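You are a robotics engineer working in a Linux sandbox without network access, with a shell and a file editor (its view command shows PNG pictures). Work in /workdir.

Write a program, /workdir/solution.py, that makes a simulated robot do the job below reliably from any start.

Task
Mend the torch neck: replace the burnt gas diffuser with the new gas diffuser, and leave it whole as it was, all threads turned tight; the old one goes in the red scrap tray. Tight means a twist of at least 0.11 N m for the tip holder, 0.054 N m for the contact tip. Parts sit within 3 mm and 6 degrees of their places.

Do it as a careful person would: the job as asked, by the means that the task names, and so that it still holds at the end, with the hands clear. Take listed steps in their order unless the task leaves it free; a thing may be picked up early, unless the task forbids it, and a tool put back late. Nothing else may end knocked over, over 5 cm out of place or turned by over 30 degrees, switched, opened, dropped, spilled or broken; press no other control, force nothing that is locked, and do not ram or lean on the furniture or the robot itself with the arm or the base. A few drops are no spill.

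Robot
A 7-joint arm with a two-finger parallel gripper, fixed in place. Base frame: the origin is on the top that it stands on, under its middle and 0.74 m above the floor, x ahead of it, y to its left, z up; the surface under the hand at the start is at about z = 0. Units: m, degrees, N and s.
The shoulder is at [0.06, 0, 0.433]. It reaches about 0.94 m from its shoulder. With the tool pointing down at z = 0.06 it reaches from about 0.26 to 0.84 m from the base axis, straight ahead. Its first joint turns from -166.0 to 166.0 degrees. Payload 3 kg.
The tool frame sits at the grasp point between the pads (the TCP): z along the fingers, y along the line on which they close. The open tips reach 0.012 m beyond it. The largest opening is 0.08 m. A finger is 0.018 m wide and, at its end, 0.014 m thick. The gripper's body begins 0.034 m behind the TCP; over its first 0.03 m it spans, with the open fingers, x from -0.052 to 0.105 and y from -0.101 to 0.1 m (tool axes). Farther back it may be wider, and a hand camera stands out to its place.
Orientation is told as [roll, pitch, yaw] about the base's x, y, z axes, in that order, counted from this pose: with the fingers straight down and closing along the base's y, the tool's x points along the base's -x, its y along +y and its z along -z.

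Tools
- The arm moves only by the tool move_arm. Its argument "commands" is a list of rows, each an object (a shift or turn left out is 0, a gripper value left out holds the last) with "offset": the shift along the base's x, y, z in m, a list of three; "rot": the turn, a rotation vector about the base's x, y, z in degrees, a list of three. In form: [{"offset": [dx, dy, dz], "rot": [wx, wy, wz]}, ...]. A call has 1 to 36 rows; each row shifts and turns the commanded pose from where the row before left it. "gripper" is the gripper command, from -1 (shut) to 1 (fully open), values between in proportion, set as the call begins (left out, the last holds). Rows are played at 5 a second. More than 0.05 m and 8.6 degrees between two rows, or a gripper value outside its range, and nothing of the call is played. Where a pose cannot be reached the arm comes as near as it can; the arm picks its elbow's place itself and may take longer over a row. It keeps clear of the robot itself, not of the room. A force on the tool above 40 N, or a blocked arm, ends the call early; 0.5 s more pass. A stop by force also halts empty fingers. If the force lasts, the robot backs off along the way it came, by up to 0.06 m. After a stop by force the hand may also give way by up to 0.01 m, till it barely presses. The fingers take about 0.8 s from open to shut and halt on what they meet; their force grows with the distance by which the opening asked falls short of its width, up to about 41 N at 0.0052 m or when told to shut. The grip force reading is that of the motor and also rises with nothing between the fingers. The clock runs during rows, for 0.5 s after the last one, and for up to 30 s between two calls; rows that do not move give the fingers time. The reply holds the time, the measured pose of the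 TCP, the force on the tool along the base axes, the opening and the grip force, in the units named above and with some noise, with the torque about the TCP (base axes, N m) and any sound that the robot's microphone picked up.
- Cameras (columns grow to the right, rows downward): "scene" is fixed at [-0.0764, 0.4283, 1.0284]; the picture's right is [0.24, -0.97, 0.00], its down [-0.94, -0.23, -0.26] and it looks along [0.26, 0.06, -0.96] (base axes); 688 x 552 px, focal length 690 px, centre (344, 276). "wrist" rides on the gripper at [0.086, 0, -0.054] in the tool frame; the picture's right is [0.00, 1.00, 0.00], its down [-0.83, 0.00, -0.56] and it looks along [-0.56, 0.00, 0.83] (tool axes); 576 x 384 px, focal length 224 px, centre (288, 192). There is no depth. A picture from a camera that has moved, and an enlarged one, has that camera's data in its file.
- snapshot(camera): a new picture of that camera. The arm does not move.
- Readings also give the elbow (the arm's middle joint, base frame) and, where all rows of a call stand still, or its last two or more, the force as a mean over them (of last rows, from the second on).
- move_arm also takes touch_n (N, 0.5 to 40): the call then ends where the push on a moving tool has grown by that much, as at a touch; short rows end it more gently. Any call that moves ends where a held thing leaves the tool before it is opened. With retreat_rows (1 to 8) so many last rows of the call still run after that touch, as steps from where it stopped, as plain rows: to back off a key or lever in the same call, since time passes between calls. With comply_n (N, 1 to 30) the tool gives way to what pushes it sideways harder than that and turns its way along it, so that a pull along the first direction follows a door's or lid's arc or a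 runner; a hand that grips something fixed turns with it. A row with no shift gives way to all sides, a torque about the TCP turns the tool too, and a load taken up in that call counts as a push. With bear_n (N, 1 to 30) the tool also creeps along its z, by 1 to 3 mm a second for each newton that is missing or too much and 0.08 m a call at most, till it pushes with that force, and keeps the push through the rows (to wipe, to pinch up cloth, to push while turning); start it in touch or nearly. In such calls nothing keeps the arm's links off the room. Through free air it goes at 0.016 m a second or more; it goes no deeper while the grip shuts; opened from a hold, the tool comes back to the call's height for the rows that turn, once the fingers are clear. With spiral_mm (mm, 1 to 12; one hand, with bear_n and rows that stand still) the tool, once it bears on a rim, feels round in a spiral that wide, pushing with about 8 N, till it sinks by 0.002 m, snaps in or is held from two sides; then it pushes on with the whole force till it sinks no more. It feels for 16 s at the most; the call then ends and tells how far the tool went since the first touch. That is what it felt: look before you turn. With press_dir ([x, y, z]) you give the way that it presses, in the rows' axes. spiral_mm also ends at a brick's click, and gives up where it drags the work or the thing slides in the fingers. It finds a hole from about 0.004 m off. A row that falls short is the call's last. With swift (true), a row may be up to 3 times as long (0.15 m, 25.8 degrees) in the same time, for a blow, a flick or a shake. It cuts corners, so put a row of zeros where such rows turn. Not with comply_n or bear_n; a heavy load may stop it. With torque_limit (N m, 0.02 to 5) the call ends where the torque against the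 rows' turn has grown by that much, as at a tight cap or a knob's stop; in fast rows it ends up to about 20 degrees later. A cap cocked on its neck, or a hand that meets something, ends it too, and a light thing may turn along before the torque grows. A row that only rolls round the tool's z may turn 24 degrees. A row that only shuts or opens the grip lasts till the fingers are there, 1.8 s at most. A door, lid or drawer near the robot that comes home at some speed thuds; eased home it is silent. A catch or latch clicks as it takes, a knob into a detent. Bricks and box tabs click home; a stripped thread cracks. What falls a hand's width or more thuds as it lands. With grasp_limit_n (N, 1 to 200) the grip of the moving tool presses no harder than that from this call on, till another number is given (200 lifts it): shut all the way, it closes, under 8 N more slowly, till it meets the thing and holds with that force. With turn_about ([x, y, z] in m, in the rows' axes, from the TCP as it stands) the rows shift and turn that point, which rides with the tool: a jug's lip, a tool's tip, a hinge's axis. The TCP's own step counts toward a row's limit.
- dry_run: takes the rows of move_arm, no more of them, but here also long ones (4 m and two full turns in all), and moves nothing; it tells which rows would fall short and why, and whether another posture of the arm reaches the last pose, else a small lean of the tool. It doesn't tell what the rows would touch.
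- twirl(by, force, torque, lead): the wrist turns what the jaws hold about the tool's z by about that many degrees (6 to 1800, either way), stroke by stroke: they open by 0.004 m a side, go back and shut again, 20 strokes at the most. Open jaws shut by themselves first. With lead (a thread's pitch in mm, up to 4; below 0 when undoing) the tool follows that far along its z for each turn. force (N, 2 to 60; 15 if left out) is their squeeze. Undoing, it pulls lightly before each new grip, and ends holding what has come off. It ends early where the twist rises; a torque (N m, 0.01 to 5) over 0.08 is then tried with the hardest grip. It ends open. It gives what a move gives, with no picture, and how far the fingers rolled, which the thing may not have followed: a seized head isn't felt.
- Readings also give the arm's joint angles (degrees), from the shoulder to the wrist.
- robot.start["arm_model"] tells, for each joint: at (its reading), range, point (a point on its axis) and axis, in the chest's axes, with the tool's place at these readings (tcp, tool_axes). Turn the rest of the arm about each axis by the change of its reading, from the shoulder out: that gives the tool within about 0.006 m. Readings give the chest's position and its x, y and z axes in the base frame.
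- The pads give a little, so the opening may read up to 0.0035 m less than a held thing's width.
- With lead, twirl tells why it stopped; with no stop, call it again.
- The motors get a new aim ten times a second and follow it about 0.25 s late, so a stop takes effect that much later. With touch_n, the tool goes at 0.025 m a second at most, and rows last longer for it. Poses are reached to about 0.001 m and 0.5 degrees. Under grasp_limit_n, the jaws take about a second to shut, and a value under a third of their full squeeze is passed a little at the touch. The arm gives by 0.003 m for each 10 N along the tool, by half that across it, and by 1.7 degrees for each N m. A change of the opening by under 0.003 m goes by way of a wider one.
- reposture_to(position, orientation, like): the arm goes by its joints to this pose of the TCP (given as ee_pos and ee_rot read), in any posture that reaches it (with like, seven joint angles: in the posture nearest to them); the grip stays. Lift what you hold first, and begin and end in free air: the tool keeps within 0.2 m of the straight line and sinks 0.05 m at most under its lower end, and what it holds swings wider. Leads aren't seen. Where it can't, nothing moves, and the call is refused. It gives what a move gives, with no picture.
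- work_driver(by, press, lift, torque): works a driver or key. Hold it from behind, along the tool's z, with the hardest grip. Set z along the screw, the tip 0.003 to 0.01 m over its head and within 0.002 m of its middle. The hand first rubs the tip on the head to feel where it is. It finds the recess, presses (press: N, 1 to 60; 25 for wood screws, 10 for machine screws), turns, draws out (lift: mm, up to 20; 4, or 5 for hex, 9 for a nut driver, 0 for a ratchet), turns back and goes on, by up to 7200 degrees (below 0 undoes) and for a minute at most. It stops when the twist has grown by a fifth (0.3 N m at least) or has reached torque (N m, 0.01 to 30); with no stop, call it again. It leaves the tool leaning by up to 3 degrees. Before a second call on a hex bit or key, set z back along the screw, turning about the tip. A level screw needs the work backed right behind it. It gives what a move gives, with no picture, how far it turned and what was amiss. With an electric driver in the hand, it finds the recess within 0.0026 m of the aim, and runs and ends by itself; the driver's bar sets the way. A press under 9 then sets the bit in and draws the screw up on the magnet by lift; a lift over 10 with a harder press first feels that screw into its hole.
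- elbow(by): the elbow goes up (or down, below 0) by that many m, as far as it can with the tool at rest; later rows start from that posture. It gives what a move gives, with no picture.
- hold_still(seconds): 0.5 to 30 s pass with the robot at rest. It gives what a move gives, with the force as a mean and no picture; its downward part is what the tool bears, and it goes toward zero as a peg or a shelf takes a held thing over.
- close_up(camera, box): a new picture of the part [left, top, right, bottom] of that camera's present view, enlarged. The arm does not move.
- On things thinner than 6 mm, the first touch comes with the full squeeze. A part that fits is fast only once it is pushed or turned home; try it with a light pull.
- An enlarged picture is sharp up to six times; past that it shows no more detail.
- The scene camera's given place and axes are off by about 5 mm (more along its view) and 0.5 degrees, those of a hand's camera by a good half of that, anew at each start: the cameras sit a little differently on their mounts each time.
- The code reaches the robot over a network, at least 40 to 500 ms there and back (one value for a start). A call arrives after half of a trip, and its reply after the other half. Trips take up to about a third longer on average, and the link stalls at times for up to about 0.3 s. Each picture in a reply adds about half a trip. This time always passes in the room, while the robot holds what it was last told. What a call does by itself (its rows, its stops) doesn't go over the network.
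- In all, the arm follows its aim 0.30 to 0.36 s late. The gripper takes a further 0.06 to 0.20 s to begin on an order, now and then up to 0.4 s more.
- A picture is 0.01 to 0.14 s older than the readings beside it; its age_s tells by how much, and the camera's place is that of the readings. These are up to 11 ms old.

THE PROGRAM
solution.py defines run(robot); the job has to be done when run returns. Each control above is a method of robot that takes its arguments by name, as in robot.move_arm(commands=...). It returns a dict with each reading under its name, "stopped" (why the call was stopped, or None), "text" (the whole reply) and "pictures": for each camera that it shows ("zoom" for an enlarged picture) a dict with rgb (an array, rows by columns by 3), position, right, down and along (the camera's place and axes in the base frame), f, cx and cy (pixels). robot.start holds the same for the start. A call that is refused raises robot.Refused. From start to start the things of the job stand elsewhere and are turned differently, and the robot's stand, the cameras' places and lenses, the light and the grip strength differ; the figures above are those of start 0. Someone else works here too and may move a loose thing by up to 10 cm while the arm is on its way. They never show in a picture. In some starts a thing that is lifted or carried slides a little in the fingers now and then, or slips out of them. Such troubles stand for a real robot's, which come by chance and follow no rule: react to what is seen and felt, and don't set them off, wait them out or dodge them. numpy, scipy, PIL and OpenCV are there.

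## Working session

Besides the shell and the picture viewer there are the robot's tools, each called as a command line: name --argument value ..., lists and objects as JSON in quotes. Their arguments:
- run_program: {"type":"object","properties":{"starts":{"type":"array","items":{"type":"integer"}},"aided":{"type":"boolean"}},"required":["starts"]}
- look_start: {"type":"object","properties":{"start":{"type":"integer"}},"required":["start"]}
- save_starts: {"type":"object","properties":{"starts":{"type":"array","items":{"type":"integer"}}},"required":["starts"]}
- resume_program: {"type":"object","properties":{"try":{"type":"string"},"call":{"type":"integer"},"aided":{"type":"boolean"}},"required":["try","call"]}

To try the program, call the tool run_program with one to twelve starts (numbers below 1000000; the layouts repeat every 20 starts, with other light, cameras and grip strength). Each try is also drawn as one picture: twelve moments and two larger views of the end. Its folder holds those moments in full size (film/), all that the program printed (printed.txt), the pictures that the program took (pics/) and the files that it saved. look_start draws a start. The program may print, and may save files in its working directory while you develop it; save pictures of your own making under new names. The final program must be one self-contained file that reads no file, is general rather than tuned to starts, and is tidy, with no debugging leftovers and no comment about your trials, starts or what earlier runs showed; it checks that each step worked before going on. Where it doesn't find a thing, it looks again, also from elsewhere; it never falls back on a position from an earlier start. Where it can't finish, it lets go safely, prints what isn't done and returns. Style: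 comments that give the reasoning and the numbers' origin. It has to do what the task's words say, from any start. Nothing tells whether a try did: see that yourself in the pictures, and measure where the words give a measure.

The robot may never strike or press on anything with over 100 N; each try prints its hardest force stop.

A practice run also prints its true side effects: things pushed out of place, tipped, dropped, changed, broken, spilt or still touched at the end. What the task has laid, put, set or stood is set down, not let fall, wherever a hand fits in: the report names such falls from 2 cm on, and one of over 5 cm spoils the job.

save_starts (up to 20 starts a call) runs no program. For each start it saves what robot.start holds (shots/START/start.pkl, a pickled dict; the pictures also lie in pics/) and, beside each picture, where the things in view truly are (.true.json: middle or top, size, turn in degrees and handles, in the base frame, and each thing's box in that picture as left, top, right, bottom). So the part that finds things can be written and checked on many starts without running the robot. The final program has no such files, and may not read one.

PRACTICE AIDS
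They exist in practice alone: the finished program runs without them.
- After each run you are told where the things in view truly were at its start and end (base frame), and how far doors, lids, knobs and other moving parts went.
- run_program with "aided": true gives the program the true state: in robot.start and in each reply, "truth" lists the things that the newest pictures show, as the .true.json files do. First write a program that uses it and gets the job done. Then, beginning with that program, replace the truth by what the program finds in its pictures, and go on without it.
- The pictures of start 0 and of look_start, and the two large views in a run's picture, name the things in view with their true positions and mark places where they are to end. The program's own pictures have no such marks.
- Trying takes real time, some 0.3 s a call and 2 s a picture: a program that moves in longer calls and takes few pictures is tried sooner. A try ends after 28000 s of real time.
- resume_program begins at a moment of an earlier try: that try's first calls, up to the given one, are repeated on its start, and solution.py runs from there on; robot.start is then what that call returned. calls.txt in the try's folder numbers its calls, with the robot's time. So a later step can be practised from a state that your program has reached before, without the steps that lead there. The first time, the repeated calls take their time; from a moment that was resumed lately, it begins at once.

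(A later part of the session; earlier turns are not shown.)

View /workdir/work/a.png

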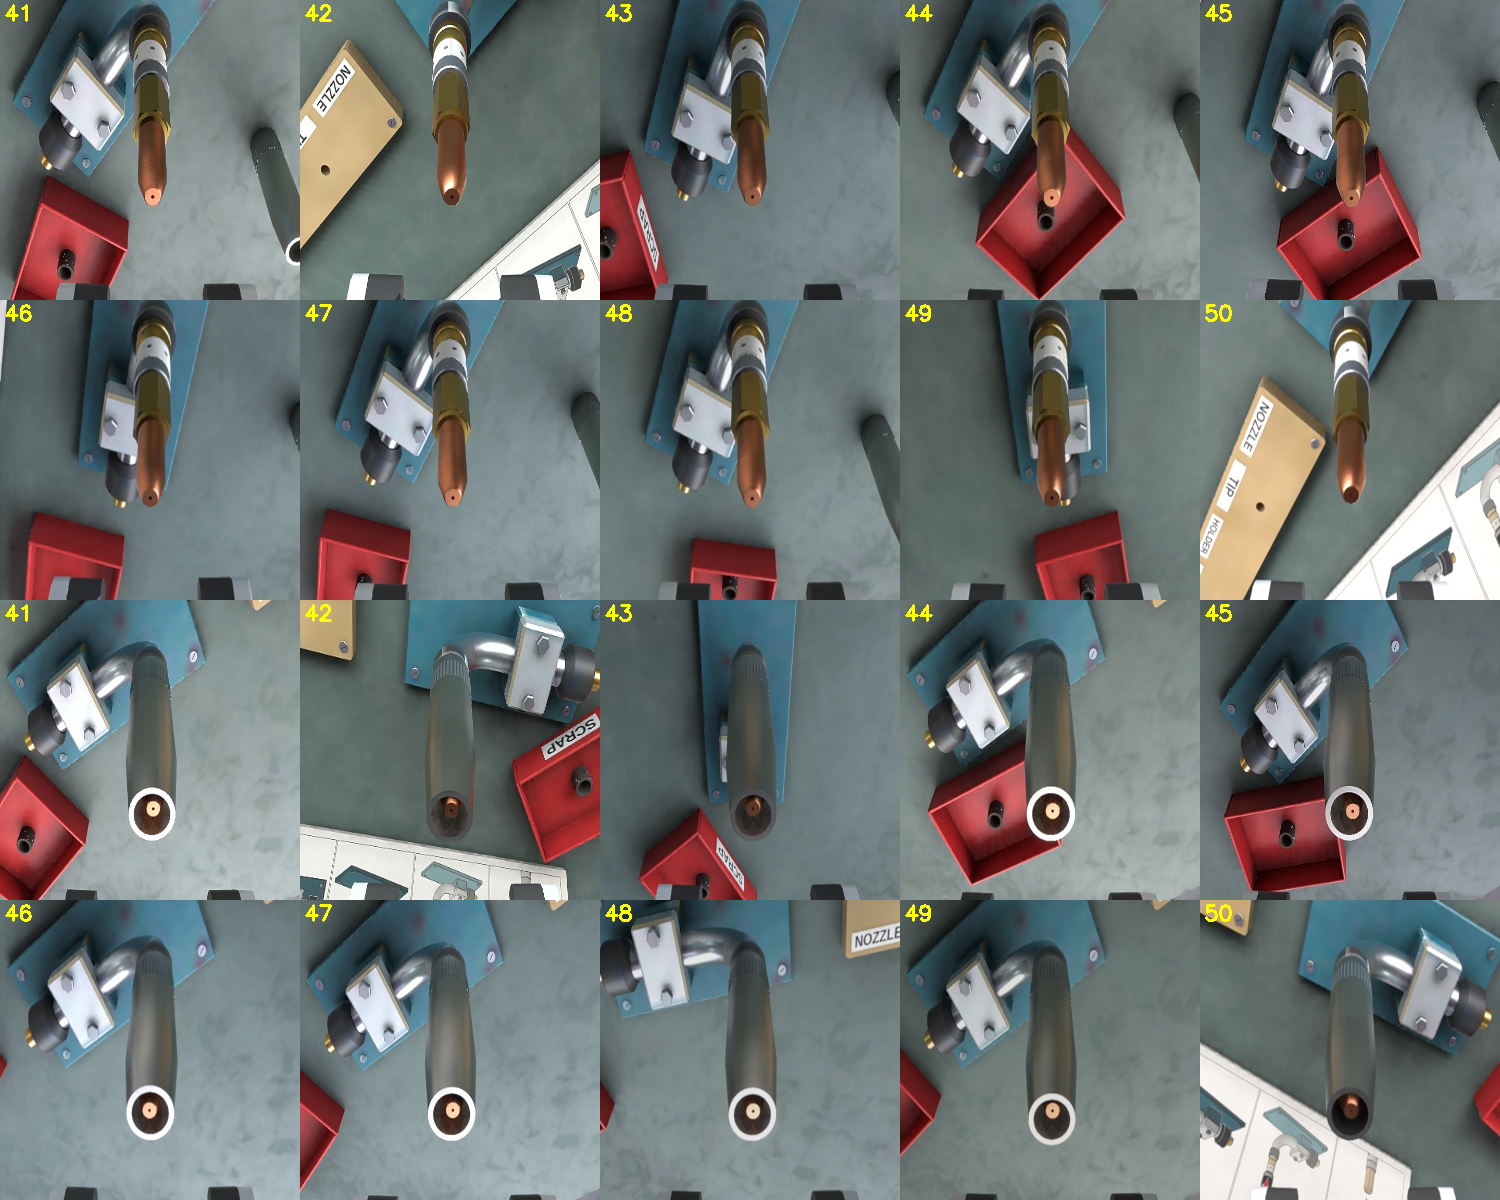

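View /workdir/runs/044_start43/film.png

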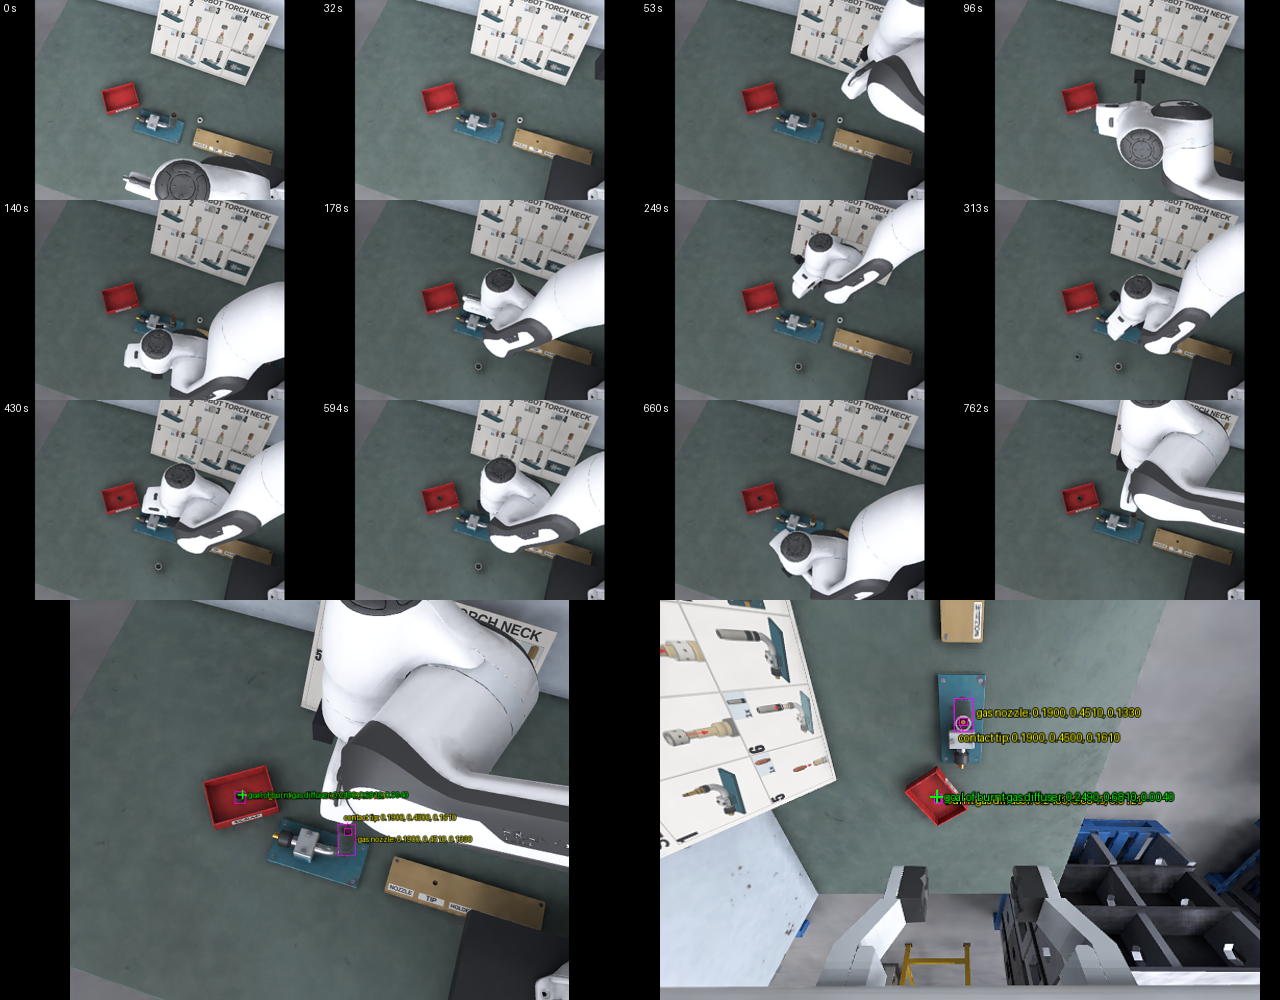

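```bash
cd /workdir; cmp solution.py work/solution_044.py && echo same; wc -l solution.py; ls runs | tail -15; cat work/build.sh
```

```text
same
1731 solution.py
043_start31
043_start32
043_start33
043_start35
043_start36
044_start41
044_start42
044_start43
044_start44
044_start45
044_start46
044_start47
044_start48
044_start49
044_start50
#!/bin/bash
cd /workdir/work/src
cat a_head.py c_arm.py d_room.py b_sight.py b_parts.py e_look.py f_job.py > /workdir/solution.py
for x in "$@"; do cat z_$x.py >> /workdir/solution.py; done
python -c "import ast;ast.parse(open('/workdir/solution.py').read())" && wc -l /workdir/solution.py
python -m pyflakes /workdir/solution.py 2>/dev/null | head
```

run_program --starts '[51,52,53,54,55,56,57,58,59,60]' --aided false

```text
start 51: the program ran to its end; ended at 612 s after 308 calls; force stops 1, the hardest at 46 N; side effects: none; picture: runs/045_start51/film.png
truly, at the start (base frame, m): new gas diffuser middle [0.204, 0.309, 0.022], turned 162.0 degrees; contact tip middle [0.19, 0.45, 0.161], turned -90.0 degrees; gas nozzle middle [0.19, 0.45, 0.133], turned -90.0 degrees; red scrap tray top [0.17, 0.692, 0.004], turned -81.0 degrees
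truly, at the end (base frame, m): contact tip middle [0.19, 0.45, 0.161], turned -4.0 degrees; gas nozzle middle [0.189, 0.45, 0.133], turned -90.0 degrees; burnt gas diffuser middle [0.17, 0.693, 0.012], turned -71.0 degrees; red scrap tray top [0.17, 0.692, 0.004], turned -81.0 degrees
Trying again: it slipped out of the fingers.
The torch is mended and the burnt diffuser is scrapped.

start 52: the program ran to its end; ended at 594 s after 316 calls; force stops 1, the hardest at 40 N; side effects: none; picture: runs/045_start52/film.png
truly, at the start (base frame, m): new gas diffuser middle [0.316, 0.31, 0.008], turned 99.0 degrees; contact tip middle [0.24, 0.45, 0.161], turned -90.0 degrees; gas nozzle middle [0.24, 0.45, 0.133], turned -90.0 degrees; red scrap tray top [0.174, 0.666, 0.004], turned -96.0 degrees; scrap tray middle [0.174, 0.666, 0.015], turned -96.0 degrees
truly, at the end (base frame, m): contact tip middle [0.24, 0.45, 0.161], turned 111.0 degrees; gas nozzle middle [0.24, 0.45, 0.133], turned -89.0 degrees; burnt gas diffuser middle [0.175, 0.666, 0.012], turned -44.0 degrees; red scrap tray top [0.174, 0.666, 0.004], turned -96.0 degrees; leaflet middle [0.508, 0.494, 0.133], turned -110.0 degrees
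Trying again: it slipped out of the fingers.
The torch is mended and the burnt diffuser is scrapped.

start 53: the program ran to its end; ended at 505 s after 283 calls; force stops 0; side effects: none; picture: runs/045_start53/film.png
truly, at the start (base frame, m): new gas diffuser middle [0.321, 0.309, 0.008], turned 162.0 degrees; contact tip middle [0.55, 0.21, 0.161], turned 180.0 degrees; gas nozzle middle [0.55, 0.21, 0.133], turned 180.0 degrees; red scrap tray top [0.809, 0.308, 0.004], turned -159.0 degrees
truly, at the end (base frame, m): contact tip middle [0.55, 0.21, 0.161], turned 131.0 degrees; gas nozzle middle [0.55, 0.21, 0.133], turned -179.0 degrees; burnt gas diffuser middle [0.783, 0.297, 0.012], turned -57.0 degrees; red scrap tray top [0.809, 0.308, 0.004], turned -159.0 degrees
The torch is mended and the burnt diffuser is scrapped.

start 54: the program ran to its end; ended at 607 s after 288 calls; force stops 0; side effects: none; picture: runs/045_start54/film.png
truly, at the start (base frame, m): new gas diffuser middle [0.287, 0.358, 0.008], turned -121.0 degrees; contact tip middle [0.19, 0.55, 0.161], turned -90.0 degrees; gas nozzle middle [0.19, 0.55, 0.133], turned -90.0 degrees; red scrap tray top [0.196, 0.803, 0.004], turned -69.0 degrees
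truly, at the end (base frame, m): contact tip middle [0.19, 0.55, 0.161], turned 137.0 degrees; gas nozzle middle [0.19, 0.551, 0.133], turned -90.0 degrees; burnt gas diffuser middle [-0.089, 0.63, 0.008], turned -90.0 degrees; red scrap tray top [0.196, 0.803, 0.004], turned -69.0 degrees; leaflet middle [0.44, 0.578, 0.133], turned -85.0 degrees
Trying again: the hand cannot get there.
Trying again: the hand cannot get there.
Trying again: the hand cannot get there.
Trying again: the hand cannot get there.
Cannot scrap the burnt diffuser: the hand cannot get there.
Not done: scrap the burnt diffuser.

start 55: the program ran to its end; ended at 520 s after 300 calls; force stops 0; side effects: none; picture: runs/045_start55/film.png
truly, at the start (base frame, m): new gas diffuser middle [0.27, 0.17, 0.008], turned -29.0 degrees; contact tip middle [0.19, 0.55, 0.161], turned -90.0 degrees; gas nozzle middle [0.19, 0.55, 0.133], turned -90.0 degrees; red scrap tray top [0.152, 0.786, 0.004], turned -113.0 degrees
truly, at the end (base frame, m): contact tip middle [0.19, 0.55, 0.161], turned 141.0 degrees; gas nozzle middle [0.19, 0.551, 0.133], turned -91.0 degrees; burnt gas diffuser middle [0.153, 0.788, 0.012], turned -69.0 degrees; red scrap tray top [0.152, 0.787, 0.004], turned -113.0 degrees
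Trying again: the spatter ring is not where it was.
The torch is mended and the burnt diffuser is scrapped.

start 56: the program ran to its end; ended at 631 s after 287 calls; force stops 0; side effects: none; picture: runs/045_start56/film.png
truly, at the start (base frame, m): new gas diffuser middle [0.397, 0.058, 0.008], turned 103.0 degrees; contact tip middle [0.523, 0.255, 0.161], turned -135.0 degrees; gas nozzle middle [0.523, 0.255, 0.133], turned -135.0 degrees; red scrap tray top [0.663, 0.466, 0.004], turned -158.0 degrees
truly, at the end (base frame, m): contact tip middle [0.523, 0.255, 0.161], turned 65.0 degrees; gas nozzle middle [0.524, 0.255, 0.133], turned -135.0 degrees; burnt gas diffuser middle [0.665, 0.465, 0.012], turned -115.0 degrees; red scrap tray top [0.664, 0.466, 0.004], turned -158.0 degrees
The torch is mended and the burnt diffuser is scrapped.

start 57: the program ran to its end; ended at 525 s after 287 calls; force stops 1, the hardest at 40 N; side effects: none; picture: runs/045_start57/film.png
truly, at the start (base frame, m): new gas diffuser middle [0.26, 0.272, 0.022], turned -49.0 degrees; contact tip middle [0.24, 0.4, 0.161], turned -90.0 degrees; gas nozzle middle [0.24, 0.4, 0.133], turned -90.0 degrees; red scrap tray top [0.286, 0.679, 0.004], turned -51.0 degrees
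truly, at the end (base frame, m): contact tip middle [0.24, 0.4, 0.161], turned 123.0 degrees; gas nozzle middle [0.24, 0.401, 0.133], turned -87.0 degrees; burnt gas diffuser middle [0.286, 0.681, 0.012], turned -65.0 degrees; red scrap tray top [0.286, 0.679, 0.004], turned -51.0 degrees
The torch is mended and the burnt diffuser is scrapped.

start 58: the program ran to its end; ended at 543 s after 333 calls; force stops 0; side effects: none; picture: runs/045_start58/film.png
truly, at the start (base frame, m): new gas diffuser middle [0.41, 0.231, 0.022], turned 0.0 degrees; contact tip middle [0.55, 0.21, 0.161], turned 180.0 degrees; gas nozzle middle [0.55, 0.21, 0.133], turned 180.0 degrees; red scrap tray top [0.815, 0.226, 0.004], turned 143.0 degrees
truly, at the end (base frame, m): contact tip middle [0.55, 0.21, 0.161], turned -113.0 degrees; gas nozzle middle [0.551, 0.21, 0.133], turned -176.0 degrees; burnt gas diffuser middle [0.804, 0.214, 0.012], turned 137.0 degrees; red scrap tray top [0.815, 0.226, 0.004], turned 143.0 degrees; leaflet middle [0.548, -0.053, 0.133], turned -163.0 degrees
Trying again: the spatter ring is not where it was.
The torch is mended and the burnt diffuser is scrapped.

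start 59: the program ran to its end; ended at 546 s after 284 calls; force stops 0; side effects: none; picture: runs/045_start59/film.png
truly, at the start (base frame, m): new gas diffuser middle [0.41, 0.17, 0.008], turned 40.0 degrees; contact tip middle [0.452, 0.325, 0.161], turned -135.0 degrees; gas nozzle middle [0.452, 0.325, 0.133], turned -135.0 degrees; red scrap tray top [0.608, 0.54, 0.004], turned -127.0 degrees; leaflet middle [0.59, 0.079, 0.133], turned -146.0 degrees
truly, at the end (base frame, m): contact tip middle [0.452, 0.325, 0.161], turned 88.0 degrees; gas nozzle middle [0.453, 0.326, 0.133], turned -136.0 degrees; burnt gas diffuser middle [0.609, 0.542, 0.012], turned -135.0 degrees; red scrap tray top [0.608, 0.54, 0.004], turned -127.0 degrees; leaflet middle [0.59, 0.079, 0.133], turned -146.0 degrees
The torch is mended and the burnt diffuser is scrapped.

start 60: the program ran to its end; ended at 569 s after 290 calls; force stops 0; side effects: none; picture: runs/045_start60/film.png
truly, at the start (base frame, m): new gas diffuser middle [0.211, 0.432, 0.022], turned -36.0 degrees; contact tip middle [0.19, 0.55, 0.161], turned -90.0 degrees; gas nozzle middle [0.19, 0.55, 0.133], turned -90.0 degrees; red scrap tray top [0.075, 0.715, 0.004], turned -106.0 degrees; leaflet middle [0.498, 0.609, 0.133], turned -70.0 degrees
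truly, at the end (base frame, m): contact tip middle [0.19, 0.55, 0.161], turned -56.0 degrees; gas nozzle middle [0.19, 0.551, 0.133], turned -93.0 degrees; burnt gas diffuser middle [0.078, 0.715, 0.012], turned -127.0 degrees; red scrap tray top [0.075, 0.715, 0.004], turned -106.0 degrees
The torch is mended and the burnt diffuser is scrapped.
```

View /workdir/runs/045_start54/film.png

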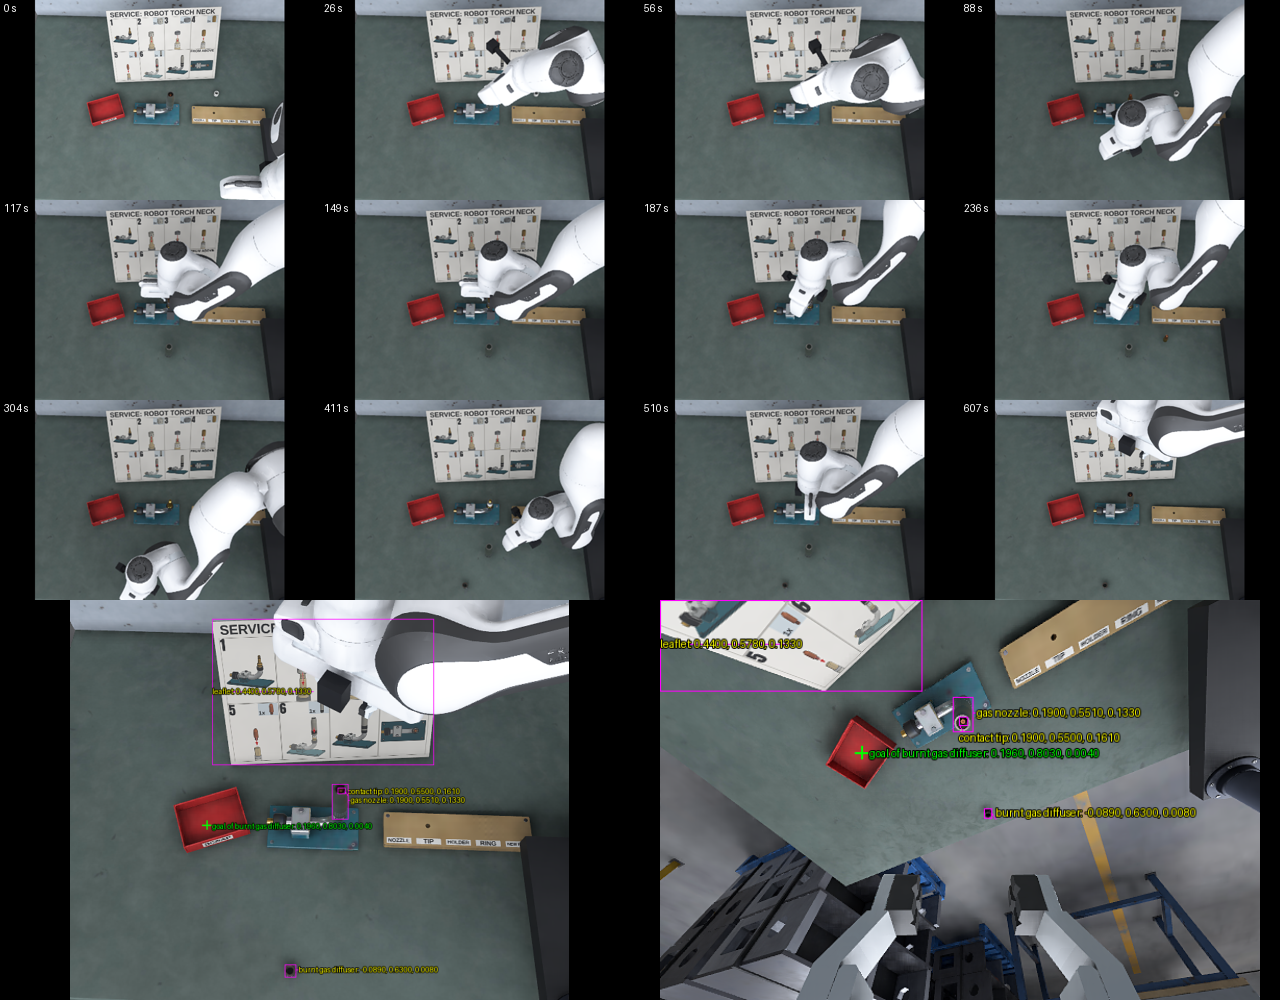

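```bash
cd /workdir; cat work/src/a_head.py work/src/c_arm.py
```

```text
"""Mend a torch neck: swap its burnt gas diffuser for the new one.

From the bottom up, the torch's upright stem carries the diffuser, a spatter ring, the tip holder (on a thread, with
the contact tip screwed into it) and, over them all, the nozzle (a push fit). The robot stands the nozzle, the holder
and the ring on the bench, sets the burnt diffuser into the scrap tray, and builds the torch up again with the new one.

Big things are found by their colours, the parts by matching their outlines to the edges in the hand camera's
pictures. Each part is looked at before it is taken from the bench, while it is held and after it is put; when it is
not as expected, it is set down or searched for, and its step starts over. A part that has fallen is stood up again,
after a shove into the open if it lies hemmed in. Units are m, degrees and N.
"""
from collections import Counter, namedtuple
from functools import cached_property, lru_cache, partial
from itertools import chain, islice, product, takewhile

import cv2
import numpy as np
from scipy.spatial import ConvexHull
from scipy.spatial.transform import Rotation

UP = np.array([0.0, 0.0, 1.0])


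class Trouble(Exception):
    """A step did not work; the caller may look again and retry."""


class Jolt(Trouble):
    """The robot stopped a call at its force limit."""


class Failure(Exception):
    """A step cannot be done."""


def heading(degrees):
    """The level unit vector at this angle from the base's x."""
    return np.array([np.cos(np.radians(degrees)), np.sin(np.radians(degrees)), 0.0])


def bearing(vector):
    return float(np.degrees(np.arctan2(vector[1], vector[0])))


def wrap(degrees):
    return (degrees + 180.0) % 360.0 - 180.0


def unit(vector):
    return vector / np.linalg.norm(vector, axis=-1, keepdims=True)


def cross(a, b):
    """As numpy's, for two single vectors and ten times as fast."""
    return np.array([a[1] * b[2] - a[2] * b[1], a[2] * b[0] - a[0] * b[2], a[0] * b[1] - a[1] * b[0]])


def at_height(point, z):
    return np.array([point[0], point[1], z], float)


def spin(degrees):
    return Rotation.from_euler('z', degrees, degrees=True).as_matrix()


def box(*values):
    """All combinations of these xs, ys and zs; of two each, they are a box's corners."""
    return np.array(list(product(*values)), float)


def cost_of(option):
    return option[0]


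def cheapest(options):
    """The things of a list of options (cost, thing), in the order of their costs."""
    return [thing for _, thing in sorted(options, key=cost_of)]


# ---------------------------------------------------------------- the arm

SHOULDER = np.array([0.06, 0.0, 0.433])
TOOL_DOWN = np.diag([-1.0, 1.0, -1.0])
# From the arm's model: the wrist's centre lies 0.207 m behind the TCP and 0.088 m aside; upper arm and forearm
# are 0.327 and 0.393 m long, the latter cranked by 12 degrees. The elbow's stops leave 0.20 to 0.72 m between
# shoulder and wrist; keep inside that.
WRIST_BACK, WRIST_ASIDE, UPPER_ARM, FOREARM, CRANK = 0.207, 0.088, 0.327, 0.393, np.radians(12)
WRIST_NEAREST, WRIST_FARTHEST = 0.235, 0.690
# The last joint reads about (bearing of the TCP - yaw) and runs from -209 to 119 degrees: so yaw - bearing may
# lie in this range, with a reserve for the elbow's swing.
YAW_RANGE = (-105.0, 195.0)
FINGER_REACH = 0.012
# The thinnest thing gripped reads 0.01 m, so jaws that read less than this are empty.
EMPTY = 0.006


@lru_cache(maxsize=4096)
def tool_axes(roll, pitch, yaw):
    return Rotation.from_euler('xyz', [roll, pitch, yaw], degrees=True).as_matrix() @ TOOL_DOWN


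class Pose(namedtuple('Pose', 'p yaw pitch roll', defaults=(0.0, 0.0))):
    """A place of the TCP with a yaw that counts whole turns. Pitch is the lean about the jaws' closing line."""

    @property
    def axes(self):
        return tool_axes(self.roll, self.pitch, self.yaw)

    def moved(self, shift):
        return self._replace(p=self.p + shift)

    def at_height(self, z):
        return self._replace(p=at_height(self.p, z))

    def backed(self, distance):
        return self.moved(-distance * self.axes[:, 2])

    def towards(self, other, share):
        return Pose(*(a + (b - a) * share for a, b in zip(self, other)))

    def resembles(self, other):
        """Whether the two are within 0.02 m and about 20 degrees."""
        return np.linalg.norm(self.p - other.p) < 0.02 and abs(self.axes - other.axes).max() < 0.35


def line(start, end, step=0.04, turn=8.0):
    """The poses of a straight move, one a row; a row may shift 0.05 m and turn 8.6 degrees at the most."""
    angle = np.hypot(abs(end.yaw - start.yaw) + abs(end.roll - start.roll), end.pitch - start.pitch)
    count = int(np.ceil(max(np.linalg.norm(end.p - start.p) / step, angle / turn, 1)))
    return [start.towards(end, (i + 1) / count) for i in range(count)]


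def wrist_frame(pose):
    """The wrist's centre, the forearm's axis and the axis of the wrist's hinge, with the elbow upright. The hinge
    is square to forearm and tool, and the centre square to it beside the tool: two rounds settle that."""
    along = pose.axes[:, 2]
    flange = pose.p - WRIST_BACK * along
    hinge = heading(bearing(flange - SHOULDER) + 90)
    for _ in range(2):
        out = flange - WRIST_ASIDE * unit(cross(along, hinge)) - SHOULDER
        span, left = np.linalg.norm(out), heading(bearing(out) + 90)
        dip = CRANK + np.arccos(min((span ** 2 + FOREARM ** 2 - UPPER_ARM ** 2) / (2 * span * FOREARM), 1))
        forearm = (np.cos(dip) * out + np.sin(dip) * cross(left, out)) / span
        hinge = unit(cross(forearm, along))
        hinge *= np.copysign(1, hinge @ left)
    return flange - WRIST_ASIDE * cross(along, hinge), forearm, hinge


def overreach(pose):
    """How far the wrist lies beyond (+) or short of (-) its comfortable range."""
    span = np.linalg.norm(wrist_frame(pose)[0] - SHOULDER)
    return span - np.clip(span, WRIST_NEAREST, WRIST_FARTHEST)


def within_reach(pose):
    """The pose, shifted to or from the base as far as the reach needs."""
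    outward = heading(bearing(pose.p - SHOULDER))
    for _ in range(8):
        excess = overreach(pose)
        if abs(excess) < 0.0005:
            break
        pose = pose.moved(-excess * outward)
    return pose


def yaws_like(yaw, point, period=360.0):
    """All yaws, equal to this one but for whole periods, that the last joint allows at that point."""
    low, high = bearing(point - SHOULDER) + np.array(YAW_RANGE)
    return np.arange(low + (yaw - low) % period, high, period)


class Arm:
    """Moves the tool and keeps account of the commanded pose, which the robot does not tell."""

    def __init__(self, robot):
        self.robot = robot
        self.reply = robot.start
        self.holding = False
        self.opening = self.width
        self.take_over()

    @property
    def axes(self):
        return tool_axes(*self.reply['ee_rot'])

    @property
    def p(self):
        return np.array(self.reply['ee_pos'], float)

    @property
    def width(self):
        return self.reply['grip_width']

    @property
    def twisted(self):
        """Whether upper arm or forearm has rolled about a quarter turn from the posture with the elbow upright."""
        joints = self.reply['joint angles']
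        return abs(joints[2]) > 80 or abs(joints[4]) > 100

    def take_over(self):
        """After a call that ended early, the commanded pose is where the tool is. The last joint tells which
        whole turn the yaw is in."""
        roll, pitch, yaw = self.reply['ee_rot']
        about = bearing(self.p - SHOULDER) - self.reply['joint angles'][6]
        self.aim = Pose(self.p, about + wrap(yaw - about), pitch, roll)
        self.arrivals = 1

    def rows(self, poses):
        return [{'offset': (pose.p - before.p).tolist(),
                 'rot': Rotation.from_matrix(pose.axes @ before.axes.T).as_rotvec(degrees=True).tolist()}
                for before, pose in zip([self.aim] + poses, poses)]

    def play(self, poses, **options):
        """Plays the poses; tells whether a touch or a twist ended them early."""
        for first in range(0, len(poses), 36):
            batch = poses[first:first + 36]
            self.reply = self.robot.move_arm(commands=self.rows(batch), **options)
            stop, fell_short = self.reply['stopped'] or '', 'out of reach' in self.reply['text']
            self.aim = batch[-1]
            if stop or fell_short or 'bear_n' in options:
                self.take_over()
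            if self.holding and (self.width < EMPTY or 'left the tool' in stop):
                self.holding = False
                raise Trouble('it slipped out of the fingers')
            if 'passed its limit' in stop:
                raise Jolt('the force on the hand was too high')
            if stop and ('touch_n' in options or 'torque_limit' in options or 'bear_n' in options):
                return True
            if stop or fell_short:
                raise Trouble(stop or 'the arm fell short')
        return False

    def go(self, pose, step=0.04, turn=8.0, rest=0, **options):
        return self.play(line(self.aim, pose, step, turn) + [pose] * rest, **options)

    def shift(self, dz, **options):
        return self.go(self.aim.moved(dz * UP), **options)

    def arrive(self, path):
        """Plays a path through free air. The tool then rests within some 0.5 mm of its command, on either side:
        the mean of these misses is the error of the account."""
        self.play(path + path[-1:])
        self.arrivals += 1
        self.aim = self.aim.moved((self.p - self.aim.p) / min(self.arrivals, 10))

    def make_up_height(self):
        """The arm may stick 0.0015 m over or under its command: this commands the rest of the way."""
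        wanted, self.aim = self.aim, self.aim.at_height(self.p[2])
        self.go(wanted, rest=1)

    def open(self, width):
        self.holding, self.opening = False, width
        self.play([self.aim], gripper=float(np.clip(width / 0.04 - 1, -1, 1)))

    def shut(self):
        """First slowly, under 8 N, so as to flick nothing away; then with the full force. That is as high as the
        robot's force limit, so squeezing a fixed part may end the call: the jaws are then told once more."""
        self.play([self.aim], gripper=-1.0, grasp_limit_n=7)
        try:
            self.play([self.aim], gripper=-1.0, grasp_limit_n=200)
        except Jolt:
            self.play([self.aim], gripper=-1.0)

    def give_way(self):
        """Takes the side load off the tool: the arm gives 0.00015 m for each newton across it."""
        self.go(self.aim.moved(0.00015 * at_height(self.reply['force'], 0.0)))

    def can_play(self, poses):
        """Asks the robot whether a path is within its joints' range and clear of its own body."""
        picked = [poses[i] for i in np.unique(np.linspace(0, len(poses) - 1, 30).round().astype(int))]
        try:
            return 'fall short' not in self.robot.dry_run(commands=self.rows(picked))['text']
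        except self.robot.Refused:
            return False

    def raise_elbow(self):
        """The elbow drifts aside as the tool turns, while the plans count on its being upright; up to 0.08 m of
        that shifts the wrist by 0.03 m at most."""
        left = heading(bearing(wrist_frame(self.aim)[0] - SHOULDER) + 90)
        if abs((self.reply['elbow'] - SHOULDER) @ left) > 0.08:
            self.reply = self.robot.elbow(by=0.3)
            self.take_over()

    def reposture(self, pose):
        """Goes by the joints to a downward pose high over the bench, with the elbow upright; tells whether it could."""
        turn = bearing(pose.p - SHOULDER)
        try:
            self.reply = self.robot.reposture_to(position=pose.p.tolist(), orientation=[0, 0, wrap(pose.yaw)],
                                                 like=[turn, 0, 0, 110, 0, 70, turn - pose.yaw])
        except self.robot.Refused:
            return False
        self.take_over()
        return True
```

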